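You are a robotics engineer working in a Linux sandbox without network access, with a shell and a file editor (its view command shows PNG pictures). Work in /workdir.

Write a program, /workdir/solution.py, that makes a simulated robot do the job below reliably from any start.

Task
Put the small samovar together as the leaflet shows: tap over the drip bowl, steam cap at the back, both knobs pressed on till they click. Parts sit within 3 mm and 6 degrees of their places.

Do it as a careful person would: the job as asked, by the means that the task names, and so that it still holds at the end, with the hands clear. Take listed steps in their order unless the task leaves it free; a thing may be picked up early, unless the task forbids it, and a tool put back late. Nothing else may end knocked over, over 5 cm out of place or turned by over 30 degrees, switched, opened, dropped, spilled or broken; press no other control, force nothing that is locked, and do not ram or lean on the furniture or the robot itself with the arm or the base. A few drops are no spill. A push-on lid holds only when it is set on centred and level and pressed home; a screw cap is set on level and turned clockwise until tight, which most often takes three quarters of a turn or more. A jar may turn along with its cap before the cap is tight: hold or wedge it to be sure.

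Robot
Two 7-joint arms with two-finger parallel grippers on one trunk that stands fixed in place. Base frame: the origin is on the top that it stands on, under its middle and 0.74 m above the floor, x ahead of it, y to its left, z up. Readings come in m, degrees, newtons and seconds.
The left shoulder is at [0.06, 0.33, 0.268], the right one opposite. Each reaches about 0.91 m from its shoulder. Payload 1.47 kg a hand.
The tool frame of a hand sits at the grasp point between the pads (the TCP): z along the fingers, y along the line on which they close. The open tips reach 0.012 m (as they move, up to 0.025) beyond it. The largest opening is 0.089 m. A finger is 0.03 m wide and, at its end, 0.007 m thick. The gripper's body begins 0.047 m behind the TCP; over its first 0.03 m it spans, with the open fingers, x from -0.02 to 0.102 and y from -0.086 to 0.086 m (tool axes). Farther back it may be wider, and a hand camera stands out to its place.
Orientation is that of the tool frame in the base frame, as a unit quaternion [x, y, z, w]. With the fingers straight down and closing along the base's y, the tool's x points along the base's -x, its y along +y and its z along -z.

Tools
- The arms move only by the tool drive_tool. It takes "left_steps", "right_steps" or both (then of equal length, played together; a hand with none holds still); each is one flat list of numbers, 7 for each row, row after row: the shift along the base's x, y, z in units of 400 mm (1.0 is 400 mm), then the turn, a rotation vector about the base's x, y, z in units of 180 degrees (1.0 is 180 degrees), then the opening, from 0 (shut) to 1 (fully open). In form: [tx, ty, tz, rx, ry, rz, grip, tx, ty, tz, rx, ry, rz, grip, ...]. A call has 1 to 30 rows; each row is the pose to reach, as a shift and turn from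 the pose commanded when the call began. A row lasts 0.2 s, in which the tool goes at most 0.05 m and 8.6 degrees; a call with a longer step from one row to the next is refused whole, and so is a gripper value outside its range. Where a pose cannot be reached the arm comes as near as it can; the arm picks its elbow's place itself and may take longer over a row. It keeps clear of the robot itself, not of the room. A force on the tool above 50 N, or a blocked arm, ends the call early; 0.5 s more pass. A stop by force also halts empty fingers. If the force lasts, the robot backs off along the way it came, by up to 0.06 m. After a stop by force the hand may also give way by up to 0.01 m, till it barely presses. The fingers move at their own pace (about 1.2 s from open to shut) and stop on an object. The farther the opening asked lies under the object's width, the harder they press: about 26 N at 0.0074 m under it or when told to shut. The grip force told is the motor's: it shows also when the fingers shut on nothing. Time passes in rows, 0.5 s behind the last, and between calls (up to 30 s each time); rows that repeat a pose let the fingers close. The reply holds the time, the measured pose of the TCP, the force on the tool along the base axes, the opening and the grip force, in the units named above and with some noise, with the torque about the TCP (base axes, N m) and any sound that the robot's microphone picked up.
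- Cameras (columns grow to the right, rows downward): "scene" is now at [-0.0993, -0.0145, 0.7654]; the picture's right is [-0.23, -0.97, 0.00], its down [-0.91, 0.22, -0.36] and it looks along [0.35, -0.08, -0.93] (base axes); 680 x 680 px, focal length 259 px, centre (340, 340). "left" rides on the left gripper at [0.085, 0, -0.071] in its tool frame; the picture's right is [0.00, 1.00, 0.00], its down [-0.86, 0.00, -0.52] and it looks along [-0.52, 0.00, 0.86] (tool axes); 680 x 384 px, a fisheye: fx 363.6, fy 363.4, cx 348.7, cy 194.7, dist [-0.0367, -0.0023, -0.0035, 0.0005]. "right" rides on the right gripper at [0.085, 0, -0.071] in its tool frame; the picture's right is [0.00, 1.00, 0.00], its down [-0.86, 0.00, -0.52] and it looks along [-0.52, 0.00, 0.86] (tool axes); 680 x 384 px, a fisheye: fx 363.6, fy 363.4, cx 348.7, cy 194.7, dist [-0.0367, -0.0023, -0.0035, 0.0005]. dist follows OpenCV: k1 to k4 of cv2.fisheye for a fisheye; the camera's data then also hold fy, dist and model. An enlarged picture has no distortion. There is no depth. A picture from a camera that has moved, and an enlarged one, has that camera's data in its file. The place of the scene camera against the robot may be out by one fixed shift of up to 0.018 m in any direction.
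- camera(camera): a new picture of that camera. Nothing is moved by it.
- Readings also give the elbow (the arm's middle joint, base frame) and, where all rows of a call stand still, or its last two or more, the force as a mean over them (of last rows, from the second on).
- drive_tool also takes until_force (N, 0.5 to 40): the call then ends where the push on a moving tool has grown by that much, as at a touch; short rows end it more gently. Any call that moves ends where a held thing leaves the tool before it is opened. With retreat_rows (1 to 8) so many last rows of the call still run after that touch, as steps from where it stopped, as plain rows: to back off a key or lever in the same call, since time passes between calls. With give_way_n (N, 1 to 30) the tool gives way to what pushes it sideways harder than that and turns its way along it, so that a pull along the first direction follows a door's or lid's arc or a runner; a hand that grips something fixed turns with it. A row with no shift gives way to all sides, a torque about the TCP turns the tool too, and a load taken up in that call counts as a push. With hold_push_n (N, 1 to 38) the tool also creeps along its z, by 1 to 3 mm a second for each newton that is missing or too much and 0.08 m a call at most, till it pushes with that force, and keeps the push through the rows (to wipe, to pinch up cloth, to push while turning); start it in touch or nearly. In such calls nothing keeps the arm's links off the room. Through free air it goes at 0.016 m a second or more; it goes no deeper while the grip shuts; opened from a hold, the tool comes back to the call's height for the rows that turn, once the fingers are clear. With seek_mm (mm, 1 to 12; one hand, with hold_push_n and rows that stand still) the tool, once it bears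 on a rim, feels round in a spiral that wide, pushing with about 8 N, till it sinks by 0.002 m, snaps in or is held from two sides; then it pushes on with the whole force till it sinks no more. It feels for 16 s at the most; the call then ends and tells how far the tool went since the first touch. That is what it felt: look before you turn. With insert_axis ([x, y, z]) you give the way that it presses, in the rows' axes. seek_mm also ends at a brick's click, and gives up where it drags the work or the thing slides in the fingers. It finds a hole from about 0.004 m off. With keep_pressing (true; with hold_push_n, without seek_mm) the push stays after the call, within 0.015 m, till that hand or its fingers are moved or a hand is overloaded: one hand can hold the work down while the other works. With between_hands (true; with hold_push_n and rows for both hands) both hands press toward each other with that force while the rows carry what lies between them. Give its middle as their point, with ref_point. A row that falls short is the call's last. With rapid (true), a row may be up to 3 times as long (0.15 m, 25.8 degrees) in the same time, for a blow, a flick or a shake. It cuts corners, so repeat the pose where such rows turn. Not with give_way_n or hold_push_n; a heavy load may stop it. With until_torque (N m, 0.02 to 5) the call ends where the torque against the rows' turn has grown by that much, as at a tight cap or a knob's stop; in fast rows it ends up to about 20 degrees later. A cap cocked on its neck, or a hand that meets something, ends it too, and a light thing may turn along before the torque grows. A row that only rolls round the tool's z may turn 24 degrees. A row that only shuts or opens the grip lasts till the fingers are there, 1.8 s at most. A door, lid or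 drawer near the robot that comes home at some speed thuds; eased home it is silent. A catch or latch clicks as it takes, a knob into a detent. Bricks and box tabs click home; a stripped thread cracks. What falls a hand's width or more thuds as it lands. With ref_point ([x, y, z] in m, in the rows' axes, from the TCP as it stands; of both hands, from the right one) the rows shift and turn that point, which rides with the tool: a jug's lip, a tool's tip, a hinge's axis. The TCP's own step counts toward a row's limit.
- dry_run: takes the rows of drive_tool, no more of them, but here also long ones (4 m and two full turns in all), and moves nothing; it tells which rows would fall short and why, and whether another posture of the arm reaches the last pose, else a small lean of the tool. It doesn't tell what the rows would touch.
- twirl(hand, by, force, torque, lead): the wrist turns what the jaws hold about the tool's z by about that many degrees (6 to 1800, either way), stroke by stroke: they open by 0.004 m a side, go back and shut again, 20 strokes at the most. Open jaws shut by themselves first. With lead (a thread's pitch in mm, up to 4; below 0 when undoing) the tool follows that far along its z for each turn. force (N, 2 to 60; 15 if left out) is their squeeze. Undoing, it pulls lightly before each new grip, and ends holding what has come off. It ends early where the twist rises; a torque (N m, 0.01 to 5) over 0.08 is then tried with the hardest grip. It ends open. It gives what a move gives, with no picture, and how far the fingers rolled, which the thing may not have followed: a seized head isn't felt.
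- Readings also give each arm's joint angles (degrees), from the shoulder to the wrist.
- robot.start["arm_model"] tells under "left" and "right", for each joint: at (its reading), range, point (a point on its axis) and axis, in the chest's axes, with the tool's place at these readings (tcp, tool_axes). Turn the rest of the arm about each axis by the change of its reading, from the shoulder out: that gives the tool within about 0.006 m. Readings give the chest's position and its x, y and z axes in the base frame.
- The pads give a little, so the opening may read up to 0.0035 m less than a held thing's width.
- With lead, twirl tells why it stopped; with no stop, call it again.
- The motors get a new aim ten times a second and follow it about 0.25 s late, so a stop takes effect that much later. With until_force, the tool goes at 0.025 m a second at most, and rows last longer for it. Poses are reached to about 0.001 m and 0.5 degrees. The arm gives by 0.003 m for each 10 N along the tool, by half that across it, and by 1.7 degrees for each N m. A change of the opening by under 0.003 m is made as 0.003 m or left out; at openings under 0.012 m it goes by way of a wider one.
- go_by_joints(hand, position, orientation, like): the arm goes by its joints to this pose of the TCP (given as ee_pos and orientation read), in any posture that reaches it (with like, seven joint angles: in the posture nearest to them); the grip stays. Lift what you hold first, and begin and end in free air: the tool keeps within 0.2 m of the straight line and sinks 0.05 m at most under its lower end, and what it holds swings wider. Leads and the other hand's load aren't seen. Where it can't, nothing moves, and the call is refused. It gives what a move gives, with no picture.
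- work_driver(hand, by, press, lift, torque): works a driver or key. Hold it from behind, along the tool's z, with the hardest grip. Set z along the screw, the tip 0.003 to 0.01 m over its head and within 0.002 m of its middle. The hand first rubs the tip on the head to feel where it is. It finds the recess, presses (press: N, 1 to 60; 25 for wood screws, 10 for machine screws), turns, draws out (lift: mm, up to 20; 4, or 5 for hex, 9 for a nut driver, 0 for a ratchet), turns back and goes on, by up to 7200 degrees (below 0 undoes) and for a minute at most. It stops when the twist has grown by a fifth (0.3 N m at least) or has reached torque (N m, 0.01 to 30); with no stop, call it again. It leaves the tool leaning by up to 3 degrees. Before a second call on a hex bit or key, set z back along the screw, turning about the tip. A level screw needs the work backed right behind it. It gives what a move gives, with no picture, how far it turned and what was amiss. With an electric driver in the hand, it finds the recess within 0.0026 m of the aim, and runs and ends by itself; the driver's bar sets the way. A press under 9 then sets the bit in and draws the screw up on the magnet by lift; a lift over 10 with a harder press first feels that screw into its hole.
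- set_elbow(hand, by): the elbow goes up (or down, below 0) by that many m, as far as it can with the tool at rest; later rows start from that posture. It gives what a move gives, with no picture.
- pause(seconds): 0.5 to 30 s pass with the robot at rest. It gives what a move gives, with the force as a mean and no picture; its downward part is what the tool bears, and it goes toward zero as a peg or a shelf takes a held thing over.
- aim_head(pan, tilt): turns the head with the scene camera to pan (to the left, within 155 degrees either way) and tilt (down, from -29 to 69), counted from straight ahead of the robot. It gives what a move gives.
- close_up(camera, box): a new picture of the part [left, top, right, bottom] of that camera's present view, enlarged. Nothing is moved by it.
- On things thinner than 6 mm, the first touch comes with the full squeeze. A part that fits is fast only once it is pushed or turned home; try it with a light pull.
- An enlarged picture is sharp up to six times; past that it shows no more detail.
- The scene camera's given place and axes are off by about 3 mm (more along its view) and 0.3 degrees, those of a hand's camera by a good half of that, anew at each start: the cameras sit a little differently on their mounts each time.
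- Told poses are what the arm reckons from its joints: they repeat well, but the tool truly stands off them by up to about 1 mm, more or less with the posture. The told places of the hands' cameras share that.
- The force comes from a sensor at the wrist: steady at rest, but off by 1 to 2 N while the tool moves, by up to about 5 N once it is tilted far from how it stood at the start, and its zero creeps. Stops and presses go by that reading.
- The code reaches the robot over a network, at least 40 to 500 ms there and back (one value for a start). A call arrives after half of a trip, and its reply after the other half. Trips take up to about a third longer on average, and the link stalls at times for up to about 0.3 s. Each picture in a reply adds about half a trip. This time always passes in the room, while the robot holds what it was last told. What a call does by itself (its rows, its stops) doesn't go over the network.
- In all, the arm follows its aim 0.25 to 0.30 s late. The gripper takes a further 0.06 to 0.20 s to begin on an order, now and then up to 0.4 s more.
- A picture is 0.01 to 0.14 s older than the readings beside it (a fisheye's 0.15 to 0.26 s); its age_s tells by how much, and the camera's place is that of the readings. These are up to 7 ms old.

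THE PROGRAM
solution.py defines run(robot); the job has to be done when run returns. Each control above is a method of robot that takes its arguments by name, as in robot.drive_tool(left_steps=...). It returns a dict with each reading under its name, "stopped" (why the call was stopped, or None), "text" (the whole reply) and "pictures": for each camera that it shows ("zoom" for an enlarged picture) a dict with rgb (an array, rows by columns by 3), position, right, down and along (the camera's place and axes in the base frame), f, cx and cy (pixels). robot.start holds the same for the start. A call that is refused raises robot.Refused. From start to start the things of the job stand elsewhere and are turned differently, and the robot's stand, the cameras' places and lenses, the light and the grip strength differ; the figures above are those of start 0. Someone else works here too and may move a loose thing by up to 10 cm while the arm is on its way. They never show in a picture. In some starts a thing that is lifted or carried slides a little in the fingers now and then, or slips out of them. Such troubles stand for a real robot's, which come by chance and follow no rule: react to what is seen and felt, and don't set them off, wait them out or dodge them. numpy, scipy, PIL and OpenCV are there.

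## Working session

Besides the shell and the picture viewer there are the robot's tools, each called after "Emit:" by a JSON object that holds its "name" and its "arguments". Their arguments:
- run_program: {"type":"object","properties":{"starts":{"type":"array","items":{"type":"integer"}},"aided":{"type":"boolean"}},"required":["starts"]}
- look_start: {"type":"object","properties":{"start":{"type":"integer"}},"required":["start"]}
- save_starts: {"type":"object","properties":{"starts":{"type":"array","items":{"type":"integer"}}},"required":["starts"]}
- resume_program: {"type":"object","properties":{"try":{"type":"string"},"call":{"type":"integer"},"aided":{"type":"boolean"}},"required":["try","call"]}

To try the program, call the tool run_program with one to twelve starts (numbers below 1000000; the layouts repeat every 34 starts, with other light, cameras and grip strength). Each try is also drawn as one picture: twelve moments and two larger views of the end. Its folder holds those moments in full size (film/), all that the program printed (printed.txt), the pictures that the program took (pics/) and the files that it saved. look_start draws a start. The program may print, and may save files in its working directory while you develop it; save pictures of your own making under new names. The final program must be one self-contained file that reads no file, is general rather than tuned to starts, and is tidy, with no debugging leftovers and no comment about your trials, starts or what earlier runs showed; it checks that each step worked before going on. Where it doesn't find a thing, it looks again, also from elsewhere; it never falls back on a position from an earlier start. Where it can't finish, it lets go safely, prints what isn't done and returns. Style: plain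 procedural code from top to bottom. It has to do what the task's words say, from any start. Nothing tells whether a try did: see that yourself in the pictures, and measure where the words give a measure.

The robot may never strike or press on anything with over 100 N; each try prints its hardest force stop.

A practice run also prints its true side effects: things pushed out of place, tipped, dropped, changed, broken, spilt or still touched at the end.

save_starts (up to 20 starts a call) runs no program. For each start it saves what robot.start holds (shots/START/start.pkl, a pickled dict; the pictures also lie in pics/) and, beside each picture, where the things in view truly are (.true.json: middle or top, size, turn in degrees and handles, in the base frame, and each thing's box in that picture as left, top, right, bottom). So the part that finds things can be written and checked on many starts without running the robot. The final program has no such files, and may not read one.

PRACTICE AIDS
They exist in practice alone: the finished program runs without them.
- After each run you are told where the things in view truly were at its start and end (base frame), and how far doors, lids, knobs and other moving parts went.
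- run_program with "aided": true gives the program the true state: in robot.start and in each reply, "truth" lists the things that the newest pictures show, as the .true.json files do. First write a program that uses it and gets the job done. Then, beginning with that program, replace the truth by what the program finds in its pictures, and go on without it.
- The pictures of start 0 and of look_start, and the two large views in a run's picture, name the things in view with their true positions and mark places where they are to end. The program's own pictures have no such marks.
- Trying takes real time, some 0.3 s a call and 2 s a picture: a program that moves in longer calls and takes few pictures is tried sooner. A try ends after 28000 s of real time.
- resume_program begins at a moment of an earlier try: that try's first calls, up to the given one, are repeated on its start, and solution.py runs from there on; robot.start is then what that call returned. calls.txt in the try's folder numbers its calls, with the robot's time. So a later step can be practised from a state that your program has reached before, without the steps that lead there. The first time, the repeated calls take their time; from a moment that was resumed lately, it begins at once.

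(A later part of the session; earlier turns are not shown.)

```bash
cd /workdir && cat src/i_plan.py src/j_scene.py
```

```text
# ---------------------------------------------------------------- planning a grasp and a move

# For each part: the height on its axis at which the pads take it, its width there (both in mm)
# and the turns about its axis that the jaws may have.
ANY_TURN = range(0, 360, 15)
GRIPS = {
    'grate': [(27, 14.8, ANY_TURN)],
    'bowl': [(26, 55.6, ANY_TURN)],
    'tank': [(139, 39.5, (0, 180, 20, 160, 200, 340, 45, 135, 225, 315, 90, 270))],
    'plug': [(39, 4.6, (0, 180)), (37.6, 26.8, (90, 270))],
    'cover': [(20, 54, ANY_TURN)],
    'cap': [(9, 17.8, ANY_TURN), (13, 17.8, ANY_TURN)],
    'knob': [(16, 19, ANY_TURN), (19.5, 19, ANY_TURN)],
    'crown': [(35, 59, ANY_TURN)],
    'damper': [(32, 17.7, ANY_TURN)],
}
SLACK, HOVER, TIGHT = 8 * MM, 0.045, 0.7 * MM


def back_way(tools):
    """The way out from between the open fingers: up and back along them."""
    way, across = UP - tools[..., :3, 2], tools[..., :3, 1]
    return unit(way - across * np.sum(way * across, -1, keepdims=True))


def hand_gaps(tools, gap, room, ways, steps):
    """The hand's least gap to the room as it moves from each tool pose along its way."""
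    balls, least = hand_balls(gap), np.full(len(tools), 0.005)
    balls = balls + np.outer(np.clip(-balls[:, 2] / 15, 0, 0.004), [0, 0, 0, 1])
    for step in steps:
        some = least > 0
        moved = shifted(tools, step * ways)[some]
        least[some] = np.minimum(least[some], room_gap(room, place_balls(moved, balls), 0.005))
    return least


def tightness(gaps):
    return np.where(gaps > TIGHT, 3 * np.maximum(0, 1 - gaps / (3.5 * MM)) ** 2, np.inf)


def lean_cost(tools):
    """A cost for a leaning tool, more if its camera hangs under it."""
    lean = angle(tools[..., :3, 2], -UP)
    cost = (lean / 50) ** 2 + 2 * tools[..., 2, 1] ** 2 + 0.5 * np.maximum(0, -tools[..., 2, 0])
    return np.where((lean < 81) & (np.abs(tools[..., 2, 1]) < 0.8), cost, np.inf)


def list_grasps(kind):
    """Ways to take a part: the tool's pose in its frame, the jaws' turn, the width and a cost."""
    rows = []
    for number, (height, width, turns) in enumerate(GRIPS[kind]):
        pitches = np.arange(-30, 31, 15) if kind == 'tank' else np.arange(-165, 166, 7.5 if width < 30 else 15)
        for pitch, aside, deep in grid(pitches, np.arange(-12, 13, 2), (3, 4.5, 6.5)):
            cost = 0.3 * number + abs(pitch) / 60 + (aside / 10) ** 2 * (0.5 + width / 20)
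            cost += {3: 1.5, 4.5: 0.3, 6.5: 0}[deep] + (abs(aside) > 10)
            rows += [(height, width, turn, pitch, aside, deep, cost) for turn in turns]
    height, width, turn, pitch, aside, deep, cost = np.array(rows).T
    if kind == 'tank':
        cost += 2.5 * np.abs(np.sin(np.radians(turn)))
    tools = pose(height[:, None] * MM * UP, about(UP, turn) @ about([0, 1, 0], pitch) @ DOWN)
    offset = np.c_[aside * MM, 0 * aside, deep * MM - tip_reach(width * MM)]
    return tools @ pose(offset), turn, width * MM, cost


def best_attitudes(holds, widths, aim):
    """For each hold, the one of an aim's attitudes that suits it best, and its cost."""
    tools = aim['attitudes'] @ holds[:, None]
    tips = np.array([[x, y, 0, 1] for x in (-0.012, 0.012) for y in (-1, 1)]) * np.ones((len(holds), 1, 1))
    tips[..., 1] *= widths[:, None] / 2 + 3.5 * MM
    tips[..., 2] = tip_reach(widths)[:, None] - 3.6 * MM
    gaps = np.einsum('nak,ntk->nat', tools[:, :, 2], tips).min(2) - 3.7 * MM - aim['floor']
    costs = aim['attitude costs'] + lean_cost(tools) + tightness(gaps)
    return aim['attitudes'][costs.argmin(1)], costs.min(1)


def free_grasps(thing, aim):
    """The grasps that are clear where a part lies and that suit the aim, the best first."""
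    grasps, turns, widths, costs = list_grasps(thing['kind'])
    costs = costs + lean_cost(thing['pose'] @ grasps)
    grasps, turns, widths, costs = (v[np.isfinite(costs)] for v in (grasps, turns, widths, costs))
    holds = grasps if aim['keyed'] else pose(turn=about(UP, -turns)) @ grasps
    attitudes, extra = best_attitudes(holds, widths, aim)
    costs, tools = costs + extra, thing['pose'] @ grasps
    room, rest, own = room_of(STATE['things']), room_of(others_than(thing)), room_of([thing])
    order, found = np.argsort(costs)[:np.isfinite(costs).sum()], []
    for chunk in np.array_split(order, len(order) // 500 + 1):
        for width in np.unique(widths[chunk]):
            some = chunk[widths[chunk] == width]
            gaps = hand_gaps(tools[some], width + SLACK, room, back_way(tools[some]),
                             (0, 0.008, 0.02, HOVER))
            some, gaps = some[gaps > TIGHT], gaps[gaps > TIGHT]
            gaps = np.minimum(gaps, hand_gaps(tools[some], width, rest, UP, (0, 0.012)))
            gaps[hand_gaps(tools[some], width + 3 * MM, own, UP, [0]) < 0.5 * MM] = 0
            found += [dict(grasp=grasps[i], width=width, stance=attitudes[i] @ holds[i], cost=costs[i] + c)
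                      for i, c in zip(some, tightness(gaps)) if np.isfinite(c)]
        if len(found) > 900:
            break
    return sorted(found, key=lambda g: g['cost'])


def held_grasps(thing, aim):
    """The grasp that a hand already has, in the form that free_grasps gives."""
    grasp, width = inv(thing['in hand']), thing['width']
    hold = grasp if aim['keyed'] else pose(turn=about(UP, np.degrees(np.arctan2(*grasp[:2, 1])))) @ grasp
    attitudes, costs = best_attitudes(hold[None], np.array([width]), aim)
    return [dict(grasp=grasp, width=width, stance=attitudes[0] @ hold, cost=costs[0])]


def free_ends(grasp, aim, room):
    """The tool poses at an aim's frames where the hand is clear, and their costs."""
    tools, width = aim['frames'] @ grasp['stance'], grasp['width']
    gaps = hand_gaps(tools, width + SLACK - 1.5 * MM, room, back_way(tools), (0, 0.012, HOVER))
    some = gaps > TIGHT
    gaps[some] = np.minimum(gaps[some], hand_gaps(tools[some], width, room, UP, (0, aim['depth'] + 0.012)))
    return tools[gaps > TIGHT], (aim['frame costs'] + tightness(gaps))[gaps > TIGHT]


def plan_move(thing, aim):
    """The best hand, grasp, end pose and arm postures for taking a part to an aim, or None."""
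    holder = [hand for hand in HANDS if STATE[hand]['held'] is thing]
    room, pairs, ends, counts = room_of(others_than(thing)), [], {}, {}
    for grasp in held_grasps(thing, aim) if holder else free_grasps(thing, aim):
        tool = thing['pose'] @ grasp['grasp']
        way, style = (tuple(p[:3].round(3).ravel()) for p in (tool[:, :3], grasp['stance']))
        if counts.get(way, 0) >= 2 or (style not in ends and len(ends) > 10000 / (len(aim['frames']) + 30)):
            continue
        if style not in ends:
            ends[style] = free_ends(grasp, aim, room)
        tools, costs = ends[style]
        counts[way] = counts.get(way, 0) + (len(tools) > 0)
        for hand in holder or HANDS:
            total = grasp['cost'] + costs + reach_cost(hand, tools) + 0.15 * (hand != STATE['active'])
            total += 0 if holder else reach_cost(hand, tool[None])
            pairs += [(total[i], hand, grasp, tool, tools[i]) for i in np.argsort(total)[:30] if total[i] < 99]
    best, postures = None, {}
    for total, hand, grasp, tool, end in sorted(pairs, key=lambda pair: pair[0]):
        if len(postures) > (50 if best else 250) or (best and total + 0.5 > best['cost']):
            break
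        load, joints = hand_balls(grasp['width'] + SLACK), [joints_now(hand)] if holder else []
        for stations in ([shifted(tool, HOVER * back_way(tool)), tool],
                         [shifted(end, (aim['depth'] + 0.025) * UP), end])[len(joints):]:
            at = stations[1]
            key = (hand, len(joints), *at[:3, :3].round(1).ravel(), *np.round(at[:3, 3] / 0.025))
            if key not in postures:
                postures[key] = find_posture(hand, stations, room, load, joints[0] if joints else None)
            if postures[key] is None:
                break
            total, joints = total + postures[key][1], joints + [postures[key][0]]
        if len(joints) == 2:
            total += norm(joints[0] - joints[1]) / 500
            if best is None or total < best['cost']:
                best = dict(grasp, hand=hand, cost=total, end=end, joints=joints, aim=aim)
    return best


def seat_pose(thing):
    return thing['parent']['pose'] @ pose(thing['seat'])


def seat_aim(thing):
    """The aim that stands for a part's seat, at every turn that the part may have there."""
    period = KEYED.get(thing['kind'], 15)
    frames = seat_pose(thing) @ pose(turn=about(UP, np.arange(0, 360, period)))
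    return {'frames': frames, 'frame costs': 0, 'attitudes': np.eye(4)[None], 'attitude costs': 0,
            'floor': -1, 'depth': thing['depth'], 'keyed': thing['kind'] in KEYED, 'seat': True}


def floor_levels(points):
    """The height of the table or board under each point."""
    level = np.zeros(points.shape[:-1])
    for board in STATE['things']:
        if 'board' in board['kind']:
            local = (points - board['pose'][:3, 3]) @ board['pose'][:3, :3]
            level[np.all(np.abs(local[..., :2]) < [0.13, 0.15], -1)] = 9 * MM
    return level


def table_aim(thing, tilts, lying=False):
    """The aim that stands for free level spots, handy for the arm that best reaches the part's seat."""
    shape, seat = SHAPES[thing['kind']], seat_pose(thing)[:3, 3]
    column = min((STATE[hand]['arm']['points'][0] for hand in HANDS),
                 key=lambda p: abs(norm(seat[:2] - p[:2]) - 0.41)) * [1, 1, 0]
    centre = np.mean([t['pose'][:3, 3] for t in STATE['things'] if 'board' in t['kind']], 0)
    spots = grid(np.arange(-0.14, 0.2, 0.02), np.arange(-0.46, 0.47, 0.02), [0]) + centre * [1, 1, 0]
    ring = about(UP, np.arange(0, 360, 30))[:, :, 0] * (min(shape['radius'], 0.06) + 0.012)
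    levels = floor_levels(spots[:, None] + ring)
    spots = (spots + levels[:, :1] * UP)[np.ptp(levels, axis=1) == 0]
    points = room_of(others_than(thing)).data
    space = cKDTree(points[points[:, 2] > 0.01][::3, :2]).query(spots[:, :2])[0] - shape['radius']
    costs = 8 * np.abs(norm(spots - column) - 0.38) + 12 * np.maximum(0, 0.09 - space)
    costs += np.where(space > 0.025, RNG.uniform(0, 0.2, len(spots)), np.inf)
    frames, frame_costs = [], []
    while len(frames) < 120 and np.isfinite(costs.min()):
        place, cost = spots[costs.argmin()], costs.min()
        costs[norm(spots - place) < 0.06] = np.inf
        for turn in about(UP, np.arange(0, 360, 30)):
            frames.append(pose(place, turn))
            frame_costs.append(cost)
    tilt, side, drop = grid(tilts, (1, -1), (0.5, 2.5, 4.5)).T
    attitudes = shifted(resting(shape, np.zeros(3), about([0, 1, 0], tilt * side)), drop[:, None] * MM * UP)
    return {'frames': np.array(frames).reshape(-1, 4, 4), 'frame costs': np.array(frame_costs),
            'attitudes': attitudes, 'attitude costs': (tilt - tilts[0]) / (40 if lying else 12) + (drop / 3) ** 2,
            'floor': 0, 'depth': 0.01, 'keyed': False, 'seat': False}


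def choose_plan(thing):
    """Straight to its seat if the grasp is a good one; else first stood up, or laid down, on the table."""
    kind, tilt = thing['kind'], angle(thing['pose'][:3, 2], UP)
    direct = plan_move(thing, seat_aim(thing))
    if direct and (direct['cost'] < 3.5 or thing['set down'] > 3 or (tilt < 10 and thing['set down'])):
        return direct
    settles = {'knob': (0, 8), 'cap': (0, 10, 20), 'crown': (0, 20), 'damper': (0, 15), 'plug': (0,),
               'tank': (0,)}.get(kind, (0, 20, 40, 60))
    return (plan_move(thing, table_aim(thing, settles)) or direct
            or (tilt > 45 and plan_move(thing, table_aim(thing, (95, 110, 125), True))))
# ---------------------------------------------------------------- knowing where things are

# The leaflet's order: each part, what it sits on, where (mm) and how deep it goes in (mm).
STEPS = [
    ('grate', 'foot', (0, 0, 36.5), 24),
    ('bowl', 'foot', (0, -BOWL_AT, 7.6), 4),
    ('tank', 'foot', (0, 0, 49), 19),
    ('plug', 'tank', (0, -TAP, 33.6), 21),
    ('cover', 'tank', (0, 0, 105.8), 55),
    ('cap', 'cover', (0, STUD, 9.25), 12),
    ('knob', 'cover', (STUD, 0, 9.25), 11),
    ('knob', 'cover', (-STUD, 0, 9.25), 11),
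    ('crown', 'cover', (0, 0, 28.3), 26),
    ('damper', 'tank', (0, 0, 152), 8),
]
BY_SIZE = ('foot', 'tank', 'cover', 'crown', 'bowl', 'grate', 'damper', 'plug', 'cap', 'knob', 'knob')
TABLE, SURE = np.array([0.3, 0, 0]), 0.56
AWAY = pose([0, 0, -1])


def survey():
    """Looks the table over and lists what is on it. A part that isn't found is marked lost."""
    for hand in ('right', 'left', 'right'):
        if not STATE[hand].get('parked'):
            STATE[hand]['parked'] = park(hand)
    views = survey_views('right') + survey_views('left')
    things = [find_flat(['leaflet'], views, [])]
    for kind in BY_SIZE:
        p, sure = identify(kind, views, things, TABLE, 0.85)
        log('survey', kind, sure, p)  #dbg
        things.append({'kind': kind, 'pose': p if sure > SURE else AWAY, 'placed': False, 'set down': 0})
    for _ in range(2):
        things.append(find_flat(['tank board', 'parts board'], views, things))
    STATE['things'] = things


def lost(thing):
    return thing['pose'][2, 3] < -0.5


def move_with(thing, new):
    """Gives a thing a new pose; the parts that sit on it go along."""
    move, thing['pose'] = new @ inv(thing['pose']), new
    for part in STATE['things']:
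        if part.get('placed') and part['parent'] is thing:
            move_with(part, move @ part['pose'])


def riders(thing):
    return [part for part in STATE['things'] if part.get('placed') and thing['kind'] == 'foot']


def search(thing, near=None):
    """Finds a part that isn't where it was: round there first, then all over the table."""
    kind, others = thing['kind'], others_than(thing, *riders(thing))
    near = middle_of(thing) if near is None else near
    for attempt in range(0 if near[2] > -0.5 else 1, 3):
        if attempt == 0:
            middle, reach = near * [1, 1, 0], 0.2
            views = watch(round_about(middle + 0.09 * UP, 0.08), 0.33, solids(tall(others)), count=3)
        else:
            middle, reach = TABLE, 0.85
            hands = [hand for hand in HANDS if STATE[hand]['held']] or HANDS
            views = sum((survey_views(hand, 30 * attempt - 45) for hand in hands), [])
        p, sure = identify(kind, views, others, middle, reach, on=riders(thing))
        log('search', kind, attempt, sure, p)  #dbg
        if sure > SURE:
            return move_with(thing, p)
    raise Trouble(f"the {kind} is nowhere to be seen")


def refine(thing, views, shift, tilt, spin):
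    """Fits a thing that is near its pose to the views. Returns the pose and the edges' share."""
    shape, p = SHAPES[thing['kind']], thing['pose']
    move, found = fit([(shape, p)], views, 2.5 * shift, free_ways(thing['kind'], p, shift, tilt, spin),
                      solids(tall(others_than(thing))), rounds=4)
    return move @ p, found


def close_views(thing):
    shape, middle = SHAPES[thing['kind']], middle_of(thing)
    points = carry(thing['pose'], shape['skin'][RNG.choice(len(shape['skin']), 60)])
    return watch(points - points.mean(0) + middle, max(0.18, 0.09 + 1.4 * shape['radius']),
                 solids(tall(others_than(thing))), round_about(middle, 0.9 * shape['radius'] + 0.018))


def inspect(thing):
    """Measures a loose part from close by; looks for it if it isn't there."""
    kind = thing['kind']
    for _ in range(3):
        if not lost(thing):
            views, shape = close_views(thing), SHAPES[kind]
            p, sure = identify(kind, views, others_than(thing, *riders(thing)), middle_of(thing) * [1, 1, 0],
                               0.02 + shape['radius'] / 3, True, riders(thing))
            if sure > SURE:
                move_with(thing, p)
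                p, found = refine(thing, views, MM, 0.2 if kind == 'foot' else 2, 2)
                log('inspect', kind, len(views), sure, found, p); show(views, [(shape, p)], 'inspect ' + kind)  #dbg
                if found > 0.5:
                    return move_with(thing, p)
            log('inspect failed', kind, len(views), sure); show(views, [(shape, p)], 'miss ' + kind)  #dbg
        search(thing)
    raise Trouble(f"the {kind} can't be made out")


def gone(view):
    """The loose things that a wide view should show but doesn't."""
    missing = []
    for thing in STATE['things']:
        if thing['kind'] in BY_SIZE and not thing['placed'] and not lost(thing) and 'in hand' not in thing:
            shape, free = SHAPES[thing['kind']], free_map(view, solids(tall(others_than(thing))))
            points = carry(thing['pose'], shape['skin'][::7])[None]
            weight, own = look_up(view, free, points, [OTHER])
            if weight.mean() > 0.4 and own.sum() < 0.35 * weight.sum():
                missing.append(thing)
    return missing


def seat_error(thing):
    """How far a part is from its seat: across, in height, in tilt and in turn."""
    off = inv(seat_pose(thing)) @ thing['pose']
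    turn = wrap(heading(off), KEYED[thing['kind']]) if thing['kind'] in KEYED else 0
    return norm(off[:2, 3]), off[2, 3], angle(off[:3, 2], UP), abs(turn)


def check_seat(thing):
    """Measures a part that was set in, and what it sits on. Tells whether it is in its place."""
    parent, views = thing['parent'], close_views(thing)
    p, found = refine(parent, views, 0.7 * MM, 0.2, 0.7)
    log('parent', parent['kind'], found, (p - parent['pose'])[:3, 3] * 1000)  #dbg
    if found > 0.5:
        thing['pose'] = p @ inv(parent['pose']) @ thing['pose']
        move_with(parent, p)
    p, found = refine(thing, views, 1.5 * MM, 2, 2)
    show(views, [(SHAPES[thing['kind']], p)] + solids([parent]), 'seat ' + thing['kind'])  #dbg
    if found < 0.5:
        raise Trouble(f"the {thing['kind']} isn't at its seat")
    thing['pose'] = p
    across, height, tilt, turn = seat_error(thing)
    log('seat', thing['kind'], found, across * 1000, height * 1000, tilt, turn)  #dbg
    return True  #dbg
    return across < 2.8 * MM and abs(height) < 2 * MM and tilt < 5.5 and turn < 3
```

```bash
cd /workdir && cat src/k_work.py dev/x_dbg.py dev/vs.py build.py
```

```text
# ---------------------------------------------------------------- handling the parts

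def holding(hand):
    """Whether the hand still has its part; if not, the part is taken to lie under the hand."""
    me = STATE[hand]
    if me['held'] and reading(hand, 'width') < min(me['held']['width'] - 4.5 * MM, 2 * MM + me['held']['width'] / 2):
        thing = me['held']
        thing['pose'] = resting(SHAPES[thing['kind']], tool_now(hand)[:3, 3] * [1, 1, 0], np.eye(3)[None])[0]
        let_go(hand)
    return me['held'] is not None


def let_go(hand):
    thing, STATE[hand]['held'] = STATE[hand]['held'], None
    del thing['in hand']
    set_gap(hand, thing['width'] + SLACK)


def back_off(hand, far=HOVER):
    now = tool_now(hand)
    line(hand, shifted(now, far * (UP if STATE[hand]['held'] else back_way(now))), 0.012)


def hover(hand, joints, goal):
    """Takes the tool through free air to the posture planned for goal, and on to goal."""
    room = room_for(hand)
    moved, good = solve_joints(hand, joints[None], goal)
    if not good[0] or not go_by(hand, moved[0], room):
        raise Trouble(f'the {hand} arm finds no way')


def look_round(hand):
    """Makes sure that nothing has been moved while the arm was on its way."""
    missing = gone(snap(hand))
    if missing:
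        back_off(hand, 0.1)
        for thing in missing:
            search(thing)
        raise Trouble(f"the {missing[0]['kind']} has been moved")


def pick(thing, plan):
    hand, shape, grasp = plan['hand'], SHAPES[thing['kind']], plan['grasp']
    tool = thing['pose'] @ grasp
    hover(hand, plan['joints'][0], shifted(tool, HOVER * back_way(tool)))
    set_gap(hand, plan['width'] + SLACK + 4 * MM)
    look_round(hand)
    view = snap(hand, round_about(middle_of(thing), shape['radius'] + 5 * MM))
    move, found = fit([(shape, thing['pose'])], [view], 3 * MM, [MM, MM, 0.2 * MM, 0.2, 0.2, 0.5],
                      solids(tall(others_than(thing))))
    log('before grasp', found, (spot(move, middle_of(thing)) - middle_of(thing)) * 1000)  #dbg
    show([view], [(shape, move @ thing['pose'])], 'pick ' + thing['kind'])  #dbg
    if found < 0.45:
        raise Trouble(f"the {thing['kind']} isn't where it was")
    thing['pose'], tool = move @ thing['pose'], move @ tool
    STATE[hand]['grip'] = (plan['width'] + SLACK) / OPEN
    settle(hand, shifted(tool, 0.022 * back_way(tool)))
    if line(hand, tool, 3 * MM, 1, until_force=6):
        raise Trouble(f"the fingers met something beside the {thing['kind']}")
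    log('at grasp', (inv(tool) @ tool_now(hand))[:3, 3] * 1000, turn_between(tool, tool_now(hand)))  #dbg
    set_gap(hand, 0)
    log('gripped', reading(hand, 'width') * 1000, plan['width'] * 1000, reading(hand, 'force'))  #dbg
    STATE[hand]['held'] = thing
    thing.update({'in hand': inv(grasp), 'width': plan['width']})
    if not -4.5 * MM < reading(hand, 'width') - plan['width'] < 2.5 * MM:
        let_go(hand)
        raise Trouble(f"the {thing['kind']} wasn't gripped right")
    tool = tool_now(hand)
    up = shifted(tool, 0.012 * UP)
    drive(hand, [*between(tool, up, 4 * MM), *between(up, shifted(up, 0.03 * back_way(up)), 0.01)])
    if not holding(hand):
        raise Trouble(f"the {thing['kind']} slipped out")


def look_at_held(hand, also=np.zeros((0, 3))):
    """Measures how the part sits in the fingers, from a view that also shows some other points."""
    thing, tool = STATE[hand]['held'], tool_now(hand)
    shape, p = SHAPES[thing['kind']], tool @ thing['in hand']
    view = snap(hand, np.vstack([round_about(spot(p, shape['middle']), shape['radius'] + 4 * MM), also]))
    ways = np.zeros((6, 6))
    ways[:3, :3] = tool[:3, :3].T * [[0.8 * MM], [0.3 * MM], [0.8 * MM]]
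    ways[3:, 3:] = [0.7 * tool[:3, 0], 3 * tool[:3, 1], 1.5 * (thing['kind'] in KEYED) * p[:3, 2]]
    pads, hides = spot(tool, [0, 0, tip_reach(thing['width']) - 6 * MM]), solids(tall(others_than(thing)))
    move, found = fit([(shape, p)], [view], 3 * MM, ways, hides, pads, 4)
    if found < 0.7:
        for slide, turn in grid(np.arange(0, 13, 4) * MM, np.arange(-24, 25, 12)):
            slip = pose(pads - slide * UP, about(tool[:3, 1], turn)) @ pose(-pads)
            more, better = fit([(shape, slip @ p)], [view], 4 * MM, 2 * ways, hides, pads, 4, 6)
            move, found = (more @ slip, better) if better > found + 0.04 else (move, found)
    log('held', found, (spot(move, p[:3, 3]) - p[:3, 3]) @ tool[:3, :3] * 1000, np.degrees(rotvec(move[:3, :3])) @ tool[:3, :3])  #dbg
    thing['pose'], thing['in hand'] = move @ p, inv(tool) @ move @ p
    if found < 0.4:
        show([view], [(shape, move @ p)], 'held ' + thing['kind'])  #dbg
        raise Trouble(f"the {thing['kind']} can't be made out in the fingers")
    return view


def set_down(thing, plan):
    hand, goal = plan['hand'], plan['end'] @ inv(plan['grasp'])
    hover(hand, plan['joints'][1], shifted(plan['end'], 0.03 * UP))
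    look_round(hand)
    view = look_at_held(hand)
    show([view], solids([thing]), 'down ' + thing['kind'])  #dbg
    end = goal @ inv(thing['in hand'])
    settle(hand, shifted(end, 0.01 * UP))
    why = line(hand, end, 1.5 * MM, 1, until_force=4 + 5 * (thing['kind'] == 'tank'))
    log('set down', why and why[:18], (tool_now(hand) - end)[:3, 3] * 1000)  #dbg
    thing['pose'] = tool_now(hand) @ thing['in hand']
    thing['set down'] += 1
    let_go(hand)
    back_off(hand)


def line_up(thing, plan):
    """Brings the held part over its seat by sight. Returns its pose at the seat as seen from here."""
    hand, parent = plan['hand'], thing['parent']
    goal = plan['end'] @ inv(plan['grasp'])
    for attempt, gap in enumerate((0.014, 0.006, 0.006, 0.006)):
        over = goal @ pose((thing['depth'] + gap) * UP)
        settle(hand, over @ inv(thing['in hand']))
        view = look_at_held(hand, round_about(goal[:3, 3], SHAPES[thing['kind']]['radius'] + 0.015))
        seen = goal @ inv(plan['end'] @ inv(plan['grasp'])) @ parent['pose']
        move, found = fit([(SHAPES[parent['kind']], seen)], [view], 2.5 * MM,
                          [0.7 * MM, 0.7 * MM, 0.2 * MM, 0.1, 0.1, 0.3],
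                          solids(tall(others_than(parent))), goal[:3, 3])
        log('target', found, (spot(move, goal[:3, 3]) - goal[:3, 3]) * 1000)  #dbg
        show([view], solids([thing]) + [(SHAPES[parent['kind']], move @ seen)], 'over ' + thing['kind'])  #dbg
        if found < 0.4:
            raise Trouble(f"the {parent['kind']} isn't where it was")
        goal = move @ goal
        off = inv(move @ over) @ thing['pose']
        if attempt and norm(off[:2, 3]) < 0.5 * MM and angle(off[:3, 2], UP) < 1.5:
            break
    return goal


def insert(thing, plan):
    hand, depth = plan['hand'], thing['depth']
    hover(hand, plan['joints'][1], shifted(plan['end'], (depth + 0.025) * UP))
    look_round(hand)
    goal = line_up(thing, plan)

    def tool_at(height):
        return goal @ pose(height * UP) @ inv(thing['in hand'])

    settle(hand, tool_at(depth + 3 * MM))
    log('force over', reading(hand, 'force'))  #dbg
    rows = [*between(tool_now(hand), tool_at(3 * MM), 1.5 * MM), *between(tool_at(3 * MM), tool_at(-3 * MM), MM)]
    why = drive(hand, rows, until_force=6)
    off = inv(goal) @ tool_now(hand) @ thing['in hand']
    log('inserted', why and why[:18], off[:3, 3] * 1000, reading(hand, 'force'), STATE['reply']['text'][-200:] if 'lick' in STATE['reply']['text'] else '')  #dbg
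    if not holding(hand) or off[2, 3] > (0.7 * depth if thing['kind'] == 'knob' else 5 * MM):
        raise Trouble(f"the {thing['kind']} didn't go in")
    thing['pose'] = seat_pose(thing) @ inv(seat_pose(thing)) @ plan['end'] @ inv(plan['grasp']) @ pose(max(0, off[2, 3]) * UP)
    let_go(hand)
    back_off(hand)


def press(thing):
    """Presses a knob home with the shut fingers. Tells whether it clicked."""
    top, room = thing['pose'] @ pose(0.025 * UP), room_of(others_than(thing))
    tools = top @ pose(turn=about(UP, np.arange(0, 360, 15)) @ DOWN) @ pose(-tip_reach(0) * UP)
    hand = STATE['active']
    costs = tightness(hand_gaps(tools, 0, room, UP, (-6 * MM, 0))) + reach_cost(hand, tools)
    costs += turn_between(tools, tool_now(hand)) / 200
    set_gap(hand, 0)
    if not go_to(hand, shifted(tools, 0.03 * UP)[np.argsort(costs)[:np.isfinite(costs).sum()]], 4):
        raise Trouble('the knob is out of reach for pressing')
    tool = tools[np.argmin(turn_between(tools, tool_now(hand)))]
    settle(hand, shifted(tool, 3 * MM * UP))
    for force in (3, 4, 4, 4, 4, 4, 4, 4, 4):
        why = line(hand, shifted(tool_now(hand), -8 * MM * UP), 0.5 * MM, until_force=force)
        log('press', why and why[:18], (tool_now(hand)[2, 3] - tool[2, 3]) * 1000, reading(hand, 'force'), [l for l in STATE['reply']['text'].split('\n') if 'lick' in l or 'sound' in l])  #dbg
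        if 'click' in STATE['reply']['text'] or reading(hand, 'force')[2] > 36:
            break
    clicked = 'click' in STATE['reply']['text']
    back_off(hand)
    return clicked


def install(thing):
    """Takes one part to its seat, as often as it needs. Tells whether it sits there."""
    for _ in range(10):
        try:
            if 'in hand' not in thing:
                inspect(thing)
            plan = choose_plan(thing)
            if not plan:
                raise Trouble(f"there is no way to take the {thing['kind']}")
            log('plan', thing['kind'], plan['hand'], plan['cost'], plan['aim']['seat'], angle((thing['pose'] @ plan['grasp'])[:3, 2], -UP), angle(plan['end'][:3, 2], -UP), plan['end'][:3, 3])  #dbg
            if 'in hand' not in thing:
                pick(thing, plan)
            if not plan['aim']['seat']:
                set_down(thing, plan)
                continue
            insert(thing, plan)
            if thing['kind'] == 'knob':
                press(thing)
            thing['placed'] = check_seat(thing)
            if thing['placed']:
                return True
        except Trouble as trouble:
            print(trouble)
            log('TROUBLE', trouble)  #dbg
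            if STATE['active']:
                holding(STATE['active'])
                back_off(STATE['active'])
            return False  #dbg
    return False


def run(robot):
    begin(robot)
    survey()
    for number, (kind, base, seat, depth) in enumerate(STEPS):
        parent = next(t for t in STATE['things'] if t['kind'] == base)
        thing = next(t for t in STATE['things'] if t['kind'] == kind and not t['placed'])
        thing.update(parent=parent, seat=np.array(seat) * MM, depth=depth * MM)
        if number == 0:
            inspect(parent)
        if not install(thing):
            print('not done:', ', '.join(step[0] for step in STEPS[number:]))
            break
    if STATE['active']:
        park(STATE['active'])
import time,pickle
_T0=time.time(); _N=[0]
def _f(x):
    if isinstance(x,np.ndarray) and x.shape==(4,4): return f"[{x[0,3]:.4f} {x[1,3]:.4f} {x[2,3]:.4f} t{angle(x[:3,2],UP):.1f} y{heading(x):.1f}]"
    if isinstance(x,np.ndarray): return '['+' '.join(f'{v:.2f}' if abs(v)<20 else f'{v:.0f}' for v in x.ravel())+']'
    if isinstance(x,(float,np.floating)): return f'{x:.2f}'
    return str(x)
def log(*a):
    with open('log.txt','a') as f: f.write(f"{STATE['reply']['clock']:.0f} "+' '.join(_f(x) for x in a)+'\n')
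def show(views,things,name):
    for view in views:
        scale=480/max(view['rgb'].shape[:2])
        im=(255*(view['rgb'][:,:,::-1]/255.)**.75).astype(np.uint8); im=cv2.resize(im,None,fx=scale,fy=scale,interpolation=cv2.INTER_AREA)
        eye=view['camera'][:3,3]
        for k,(s,p) in enumerate(things):
            P=carry(p,outline(s,spot(inv(p),eye))[0]); P=P[~hidden(P,eye,view['hides']+things[:k]+things[k+1:])]
            for u in (project(view,P)+0.5)*scale-0.5:
                x,y=int(round(u[0])),int(round(u[1]))
                if 0<=x<im.shape[1] and 0<=y<im.shape[0]: im[y,x:x+2]=(0,255,0) if k==0 else (255,80,0)
        _N[0]+=1; cv2.putText(im,f"{_N[0]} {name} {STATE['reply']['clock']:.0f}",(3,14),0,0.5,(255,0,255),1); cv2.imwrite(f"v{_N[0]:03d}_{name.replace(' ','_')}.jpg",im)
import sys,glob,cv2,numpy as np,os
run=sorted(glob.glob(f'/workdir/runs/*{sys.argv[1]}'))[-1]; fs=sorted(glob.glob(run+'/v[0-9]*.jpg')); sel=[]
for a in sys.argv[2:]:
    if a[0].isdigit():
        lo,_,hi=a.partition('-'); sel+=[f for f in fs if int(lo)<=int(os.path.basename(f)[1:4])<=int(hi or lo)]
    else: sel+=[f for f in fs if a in os.path.basename(f)]
ims=[cv2.imread(f) for f in sel or fs][:20]; n=3 if len(ims)<=6 else 4 if len(ims)<=16 else 5; S=480 if n==3 else 360 if n==4 else 300
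ims=[cv2.resize(i,None,fx=S/480,fy=S/480,interpolation=cv2.INTER_AREA) for i in ims]; h=max(i.shape[0] for i in ims)
ims=[np.pad(i,((0,h-i.shape[0]),(0,S-i.shape[1]),(0,0))) for i in ims]; n=min(n,len(ims))
while len(ims)%n: ims.append(ims[0]*0)
cv2.imwrite('/tmp/a.png',np.vstack([np.hstack(ims[i:i+n]) for i in range(0,len(ims),n)]))
import glob,sys,re
def source(): return '\n\n'.join(open(f).read().rstrip('\n')+'\n' for f in sorted(glob.glob('/workdir/src/*.py')))
if __name__=='__main__':
    s=source()
    if len(sys.argv)==1: s=''.join(l for l in s.splitlines(True) if not l.rstrip().endswith('#dbg'))
    for extra in sys.argv[1:]: s+='\n\n'+open(extra).read()
    compile(s,'solution.py','exec'); open('/workdir/solution.py','w').write(s)
```

```bash
cd /workdir && cat src/d_fit.py src/e_find.py
```

```text
# ---------------------------------------------------------------- pictures and edge fitting

def make_view(picture, mend=np.eye(4), hides=(), balls=np.zeros((0, 4))):
    """A picture with its camera's pose, moved by mend, and the things and balls in its way."""
    axes = Rotation.from_matrix(np.array([picture[k] for k in ('right', 'down', 'along')]).T)
    view = dict(picture, camera=mend @ pose(picture['position'], axes.as_matrix()))
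    view['image'] = cv2.GaussianBlur(picture['rgb'].astype(np.float32), (0, 0), 0.9)
    view.update(hides=list(hides), balls=balls)
    return view


def project(view, points):
    p = (np.asarray(points, float) - view['camera'][:3, 3]) @ view['camera'][:3, :3]
    if view.get('model') == 'fisheye':
        r = np.hypot(p[..., 0], p[..., 1]) + 1e-12
        t = np.minimum(np.arctan2(r, p[..., 2]), 1.5)
        scale = t * np.polyval([*view['dist'][::-1], 1], t * t) / r
    else:
        scale = 1 / np.maximum(p[..., 2], 1e-3)
    focal = np.array([view['f'], view.get('fy', view['f'])])
    return p[..., :2] * scale[..., None] * focal + [view['cx'] - 0.5, view['cy'] - 0.5]


def rays(view, pixels):
    focal = np.array([view['f'], view.get('fy', view['f'])])
    p = (np.asarray(pixels, float) - [view['cx'] - 0.5, view['cy'] - 0.5]) / focal
    r = t = norm(p)[..., None] + 1e-12
    if view.get('model') == 'fisheye':
        for _ in range(6):
            t = r / np.polyval([*view['dist'][::-1], 1], t * t)
    else:
        t = np.arctan(r)
    return np.concatenate([p / r * np.sin(t), np.cos(t)], -1) @ view['camera'][:3, :3].T


def inside(view, pixels, margin=2):
    size = np.array(view['rgb'].shape[1::-1])
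    return np.all((pixels >= margin) & (pixels <= size - 1 - margin), -1)


def sample(image, pixels):
    pixels = np.asarray(pixels, np.float32)
    return cv2.remap(image, pixels[..., 0], pixels[..., 1], cv2.INTER_LINEAR,
                     borderMode=cv2.BORDER_REPLICATE)


def hidden(points, eye, things):
    """Which points lie behind one of the things, given as (shape, pose), seen from the eye."""
    out = np.zeros(len(points), bool)
    for shape, p in things:
        local, local_eye = carry(inv(p), points), spot(inv(p), eye)
        way = unit(local - local_eye)
        near = np.flatnonzero(norm(np.cross(shape['middle'] - local_eye, way)) < shape['radius'])
        if len(near):
            out[near] |= cast(shape, local_eye, way[near])[0] < norm(local[near] - local_eye) - MM
    return out


def unseen(view, points, things=()):
    """Which points the robot or one of the things hides in a view."""
    eye, balls = view['camera'][:3, 3], view['balls']
    along = unit(points - eye) @ (balls[:, :3] - eye).T
    behind = (norm(balls[:, :3] - eye) ** 2 - along ** 2 < balls[:, 3] ** 2) & (along > 0)
    behind &= along < norm(points - eye)[:, None]
    return behind.any(1) | hidden(points, eye, view['hides'] + list(things))


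def edge_matches(view, things, pivot, reach, hides):
    """For the edges of things: how they move with a change of pose, and the picture's edges near."""
    eye, rows = view['camera'][:3, 3], []
    for k, (shape, p) in enumerate(things):
        point, tangent = outline(shape, spot(inv(p), eye))
        point, tangent = carry(p, point), tangent @ p[:3, :3].T
        blocked = unseen(view, point, list(hides) + things[:k] + things[k + 1:])
        rows.append(np.stack([point, tangent], 1)[~blocked])
    point, tangent = np.concatenate(rows).transpose(1, 0, 2)
    pixel = project(view, point)
    keep = inside(view, pixel) & (norm(np.cross(tangent, unit(point - eye))) > 0.25)
    if keep.sum() < 8:
        return None
    point, tangent, pixel = point[keep], tangent[keep], pixel[keep]
    slope = np.stack([project(view, point + d * 1e-5) - pixel for d in np.eye(3)], 2) / 1e-5
    along = unit(np.einsum('nij,nj->ni', slope, tangent))
    across = along[:, ::-1] * [1, -1]
    gain = np.einsum('ni,nij->nj', across, slope)
    per_metre = np.median(norm(gain))
    half = int(max(6, reach * per_metre + 2))
    line = pixel[:, None] + np.arange(-half, half + 1)[:, None] * across[:, None]
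    strip = sum(sample(view['image'], line + d * along[:, None]) for d in (-2, 0, 2)) / 3
    change = norm(strip[:, 2:] - strip[:, :-2])
    left, mid, right = change[:, :-2], change[:, 1:-1], change[:, 2:]
    peak = mid / (strip[:, 2:-2].mean(2) + 16) * ((mid > left) & (mid >= right))
    peak *= inside(view, line[:, 2:-2], 1)
    where = np.arange(2 - half, half - 1) + np.clip(
        0.5 * (right - left) / (np.abs(2 * mid - left - right) + 1e-9), -0.5, 0.5)
    best = np.argsort(-peak, 1)[:, :5]
    peak, where = np.take_along_axis(peak, best, 1), np.take_along_axis(where, best, 1)
    weight = peak ** 3 / (peak ** 3 + 0.07 ** 3) * (0.7 + 0.3 * np.minimum(peak / 0.4, 1))
    way = gain / per_metre
    return (np.hstack([way, np.cross(point - pivot, way)]), where / per_metre, weight,
            np.full(len(way), max(0.8 / per_metre, 0.12 * MM)))


def fit(things, views, reach, spread, hides=(), pivot=None, rounds=3, starts=12):
    """Moves things, given as (shape, pose), as one body till their edges lie on the pictures'.

    reach is how far an edge may be off. spread (6) is how far the body may be off along and
    about the base's axes, or rows of such ways. Returns the move and the share of the edges
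    that were found.
    """
    shape, first = things[0]
    pivot = spot(first, shape['middle']) if pivot is None else pivot
    ways = np.diag(spread) if np.ndim(spread) == 1 else np.asarray(spread)
    ways = ways * [1, 1, 1, np.pi / 180, np.pi / 180, np.pi / 180]
    total, move, found = np.zeros(len(ways)), np.eye(4), 0.0
    for _ in range(rounds):
        now = [(s, move @ p) for s, p in things]
        matches = [edge_matches(v, now, spot(move, pivot), reach, hides) for v in views]
        if not any(matches):
            return move, 0.0
        slope, offset, weight, blur = map(np.concatenate, zip(*filter(None, matches)))
        slope = slope @ ways.T
        pairs = (slope[:, :, None] * slope[:, None]).reshape(len(slope), -1)
        steps = RNG.normal(size=(starts, len(ways))) * np.linspace(0, 1, starts)[:, None] ** 0.5
        steps *= np.minimum(1.5, 0.4 * reach / np.sqrt(np.mean(slope ** 2, 0) + 1e-14))
        for width in reach * np.geomspace(0.35, 0.08, 10):
            sigma = np.maximum(width, blur)
            miss = offset - (steps @ slope.T)[..., None]
            w = weight * np.exp(-0.5 * (miss / sigma[:, None]) ** 2)
            trust = 0.15 / (w.sum(2) + 0.25) / sigma ** 2
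            lhs = ((trust * w.sum(2)) @ pairs).reshape(starts, len(ways), -1) + np.eye(len(ways))
            rhs = (trust * np.sum(w * miss, 2)) @ slope - total - steps
            steps = steps + 1.4 * np.linalg.solve(lhs, rhs[..., None])[..., 0]
        miss = (offset - (steps @ slope.T)[..., None]) / np.maximum(2 * blur, width)[:, None]
        hits = np.minimum((weight * np.exp(-0.5 * miss ** 2)).max(2) / 0.7, 1)
        best = np.argmax(0.3 * hits.sum(1) - 0.5 * norm(total + steps) ** 2)
        total, found = total + steps[best], hits[best].mean()
        twist = total @ ways
        move = pose(pivot + twist[:3], rot(twist[3:])) @ pose(-pivot)
        reach = max(0.5 * reach, 0.8 * MM)
    return move, found
# ---------------------------------------------------------------- finding things by their colour

COARSE = 4


def ramp(values, middle, width):
    return np.clip((values - middle) / width + 0.5, 0, 1)


def tones(view):
    """Redness, blueness and brightness of each pixel, as logarithms."""
    red, green, blue = np.log(view['image'] + 10).transpose(2, 0, 1)
    return np.dstack([red - green, blue - green, green])


def wood_tone(views):
    """The table's colour as one camera sees it."""
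    points = grid(np.arange(0.12, 0.45, 0.01), np.arange(-0.35, 0.35, 0.01), [0])
    seen = []
    for view in views:
        pixels = project(view, points)
        seen.append(sample(tones(view), pixels[None])[0, inside(view, pixels) & ~unseen(view, points)])
    return np.median(np.vstack(seen), 0)


def paint(view, wood):
    """Gives a view maps of how much its pixels look like each stuff and which the robot hides."""
    tone = tones(view) - wood.astype(np.float32)
    woody = norm(tone[..., :2]) < 0.07
    red, blue, light = tone.transpose(2, 0, 1)
    light = light - (np.median(light[woody]) if woody.mean() > 0.02 else 0)
    copper = ramp(red + 0.3 * blue, 0.16, 0.1)
    brass = np.maximum(ramp(-blue - 1.3 * red, 0.13, 0.1), ramp(light, 0.3, 0.1) * ramp(-red, 0.12, 0.08))
    black = ramp(2 * np.maximum(blue, 0) - light, 0.85, 0.4) * (1 - copper) * (1 - brass)
    paper = ramp(blue, 0.14, 0.08) * ramp(light, -0.2, 0.2)
    other = np.max([brass, copper, black, paper], 0)
    board = ramp(0.6 * blue - red + 0.15 * light, 0.02, 0.25)
    maps = [np.maximum(m, 0.35 * other) for m in (brass, copper, black)] + [other, board, paper]
    view['stuff'] = [m.astype(np.float32) for m in maps]
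    rows, columns = (np.arange(0, n + COARSE, COARSE) for n in red.shape)
    view['rays'] = rays(view, np.dstack(np.meshgrid(columns, rows)))
    view['robot'] = unseen(view, view['camera'][:3, 3] + 3 * view['rays'].reshape(-1, 3))
    return view


def free_map(view, things):
    """A coarse map of the pixels that show neither the robot nor one of the things."""
    eye = view['camera'][:3, 3]
    taken = view['robot'] | hidden(eye + 3 * view['rays'].reshape(-1, 3), eye, things)
    free = ~taken.reshape(view['rays'].shape[:2])
    return cv2.erode(free.astype(np.float32), cv2.getStructuringElement(cv2.MORPH_CROSS, (3, 3)))


def look_up(view, free, points, stuffs):
    """For an image of points: how well a view shows them, and that times their likeness to stuffs."""
    pixels = project(view, points)
    weight = sample(free, pixels / COARSE) * inside(view, pixels)
    return [weight] + [weight * sample(view['stuff'][stuff], pixels) for stuff in stuffs]


def stuffs_of(shape):
    return sorted({int(s) for piece in shape['pieces'] for s in np.atleast_1d(piece['stuff'])})


def plan_points(middle, half, cell, height):
    steps = np.arange(-half, half + 1) * cell
    return (grid(steps, steps, [height]) + [*middle[:2], 0]).reshape(len(steps), len(steps), 3)


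def likely_places(shape, views, frees, middle, reach, count):
    """Places within reach of middle where a patch of a shape's size and colour lies on the table."""
    cell, stuffs = max(shape['radius'] / 7, 3 * MM), stuffs_of(shape)
    points = plan_points(middle, int((reach + 2 * shape['radius']) / cell), cell,
                         middle[2] + shape['middle'][2] + 3 * MM)
    weight = own = 0
    for view, free in zip(views, frees):
        maps = look_up(view, free, points, stuffs)
        weight, own = weight + maps[0], own + np.max(maps[1:], 0)
    near, wide = (cv2.GaussianBlur(own, (0, 0), size) / (cv2.GaussianBlur(weight, (0, 0), size) + 0.3)
                  for size in np.array([0.4, 1.1]) * shape['radius'] / cell)
    score = (near - wide) * (1.2 - wide)
    peaks = (score >= cv2.dilate(score, np.ones((7, 7)))) & (score > 0.01)
    peaks &= norm(points[..., :2] - middle[:2]) < reach
    peaks &= (points[..., 0] > -0.1) & (points[..., 0] < 0.8)
    return points[peaks][np.argsort(-score[peaks])[:count]]


def match(shape, poses, views, frees, shifts=7, lifts=(0,)):
    """Compares a shape's silhouettes at poses with the views, each at its best small shift.

    Returns the shifted poses and how well they agree, from 0 to 1.
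    """
    cell, half, stuffs = shape['radius'] / 12, 22, stuffs_of(shape)
    middle, side = spot(poses, shape['middle']).mean(0), 2 * half + 1
    shared = joint = area = 0
    for view, free in zip(views, frees):
        eye = view['camera'][:3, 3]
        maps = np.array([look_up(view, free, plan_points(middle, half + shifts, cell, middle[2] + lift),
                                 stuffs + [OTHER]) for lift in lifts])
        if angle(eye - middle, UP) > 62 or maps[0, 0].mean() < 0.05:
            continue
        windows = np.lib.stride_tricks.sliding_window_view(maps, (side, side), (2, 3))
        windows = windows.transpose(1, 0, 2, 3, 4, 5).reshape(len(stuffs) + 2, -1, side * side)
        way = unit(plan_points(middle, half, cell, middle[2]).reshape(-1, 3) - eye)
        labels = np.full((len(poses), side * side), -1)
        for label, p in zip(labels, poses):
            near = norm(np.cross(spot(p, shape['middle']) - eye, way)) < shape['radius']
            far, stuff = cast(shape, spot(inv(p), eye), way[near] @ p[:3, :3])
            label[near] = np.where(np.isinf(far), -1, stuff)
        body = (labels >= 0).astype(np.float32)
        halo = np.array([cv2.dilate(b.reshape(side, side), np.ones((7, 7))).ravel() for b in body]) - body
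        shared = shared + sum((labels == s).astype(np.float32) @ w.T for s, w in zip(stuffs, windows[1:]))
        joint = joint + body @ windows[0].T + halo @ windows[-1].T
        area = np.maximum(area, body.sum(1, keepdims=True))
    if np.ndim(shared) == 0:
        return poses, np.zeros(len(poses))
    score = shared / (joint + (0.5 if len(views) > 3 else 0.15) * area + 1)
    steps = np.arange(-shifts, shifts + 1) * cell
    return shifted(poses, grid(lifts, steps, steps)[score.argmax(1)][:, [1, 2, 0]]), score.max(1)


def solids(things):
    return [(SHAPES[thing['kind']], thing['pose']) for thing in things]


def tall(things):
    return [thing for thing in things if 'board' not in thing['kind']]


def find_flat(kinds, views, others):
    """One of kinds, boards or the leaflet's stand, found by the step in colour round its base."""
    shape, cell, hides = SHAPES[kinds[0]], 5 * MM, solids(tall(others))
    points = plan_points([0.3, 0], 190, cell, 5 * MM)
    weight = own = 0
    for view in views:
        maps = look_up(view, free_map(view, hides), points, stuffs_of(shape) + [OTHER])
        plain = 1 - maps[2] if 'board' in kinds[0] else 1
        weight, own = weight + maps[0] * plain, own + maps[1] * plain
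    size, local = shape['hull'].max(0)[:2], plan_points([0, 0], 55, cell, 0)
    apart = (points[..., 0] > 0.1) & (points[..., 0] < 0.8)
    for other in others:
        apart &= norm(points - other['pose'][:3, 3]) > (0.2 if 'board' in other['kind'] else 0)
    tries = []
    for yaw in range(-135, -44, 3) if kinds == ['leaflet'] else range(0, 180, 3):
        flat, score = (local @ about(UP, yaw))[..., :2], 0
        for axis, sign in grid((0, 1), (-1, 1)):
            out = sign * flat[..., axis] - size[axis]
            within, means, seen = np.abs(flat[..., 1 - axis]) < size[1 - axis], [], 1
            for band in (np.abs(out + 2 * cell) < 2 * cell, np.abs(out - 2 * cell) < 2 * cell):
                kernel = (band & within) / np.float32(np.sum(band & within))
                total = cv2.filter2D(weight, -1, kernel)
                means.append(cv2.filter2D(own, -1, kernel) / (total + 1e-3))
                seen = np.minimum(seen, total / 0.5)
            score = score + np.clip(means[0] - means[1], -0.1, 0.35) * seen
        best = np.unravel_index(np.argmax(score * apart), apart.shape)
        tries.append((score[best], pose(points[best] * [1, 1, 0], about(UP, yaw))))
    guess, fits = max(tries, key=lambda t: t[0])[1], []
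    for kind in kinds:
        for p in guess @ pose(turn=about(UP, [0] if kind == 'leaflet' else [0, 180])):
            move, found = fit([(SHAPES[kind], p)], views, 15 * MM, [10 * MM, 10 * MM, 0, 0, 0, 3],
                              hides, rounds=4)
            fits.append(dict(kind=kind, pose=move @ p, sure=found))
    return max(fits, key=lambda f: f['sure'])


def resting(shape, place, turns):
    """Poses of a shape turned in these ways and lying at the height of place, its middle over it."""
    low = ((shape['hull'] - shape['middle']) @ turns[:, 2].T).min(0)
    return pose(place - low[:, None] * UP, turns) @ pose(-shape['middle'])


def ways_to_lie(kind, count, most_tilt):
    axes = np.vstack([UP, -UP, sphere_points(count)])
    turns = swing(UP, axes[angle(axes, UP) <= most_tilt])
    spins = about(UP, {'foot': range(0, 360, 10), 'tank': range(0, 360, 20),
                       'plug': range(0, 180, 45)}.get(kind, [0]))
    return (turns[:, None] @ spins).reshape(-1, 3, 3)


def free_ways(kind, p, shift, tilt, spin):
    """Rows of the ways in which a part at p may be off; a round one has no turn about its axis."""
    ways = np.zeros((6, 6))
    ways[:3, :3] = np.eye(3) * shift
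    ways[3:, 3:] = p[:3, :3].T * [[tilt], [tilt], [spin if kind in KEYED else 0]]
    return ways


def best_spin(kind, p, views, hides):
    """Turns a keyed part about its axis to where its edges and colours fit best."""
    tries = []
    for spin in range(0, KEYED[kind], 15):
        q = p @ pose(turn=about(UP, spin))
        move, found = fit([(SHAPES[kind], q)], views, 4 * MM, free_ways(kind, q, 0.3 * MM, 0.3, 7),
                          hides, rounds=2, starts=5)
        if kind == 'cover':
            vent = spot(move @ q, [0, STUD * MM, 0.017])[None, None]
            found += 0.2 * np.mean([sample(v['stuff'][COPPER], project(v, vent)) for v in views])
        tries.append((found, move @ q))
    return max(tries, key=lambda t: t[0])[1]


def identify(kind, views, others, middle, reach, fine=False, on=()):
    """Looks for a part that lies within reach of middle. Returns its pose and how sure that is."""
    shape, hides = SHAPES[kind], solids(tall(others))
    frees = [free_map(view, hides) for view in views]
    best = np.eye(4), 0
    for most_tilt in {'foot': [1], 'tank': [1, 180]}.get(kind, [180]):
        turns, tries = ways_to_lie(kind, 120 if fine and kind != 'tank' else 50, most_tilt), []
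        for place in likely_places(shape, views, frees, middle, reach, 4):
            poses = resting(shape, np.r_[place[:2], middle[2]], turns)
            tries += zip(*match(shape, poses, views, frees, lifts=(0, 4.5 * MM, 9 * MM)))
        tries.sort(key=lambda t: -t[1])
        for p, likeness in tries[:8 if fine else 4]:
            if likeness > 0.8 * tries[0][1]:
                ways = free_ways(kind, p, shape['radius'] / 15 + MM, 8 if most_tilt > 1 else 2, 12)
                move, found = fit([(shape, p)], views, shape['radius'] / 8 + MM, ways, hides, rounds=4)
                likeness = match(shape, (move @ p)[None], views, frees, 0)[1][0]
                best = max(best, (move @ p, np.sqrt(likeness * found)), key=lambda b: b[1])
        if best[1] > 0.65:
            break
    if kind in ('cover', 'plug') and best[1] > 0:
        return best_spin(kind, best[0], views, hides), best[1]
    return best
```

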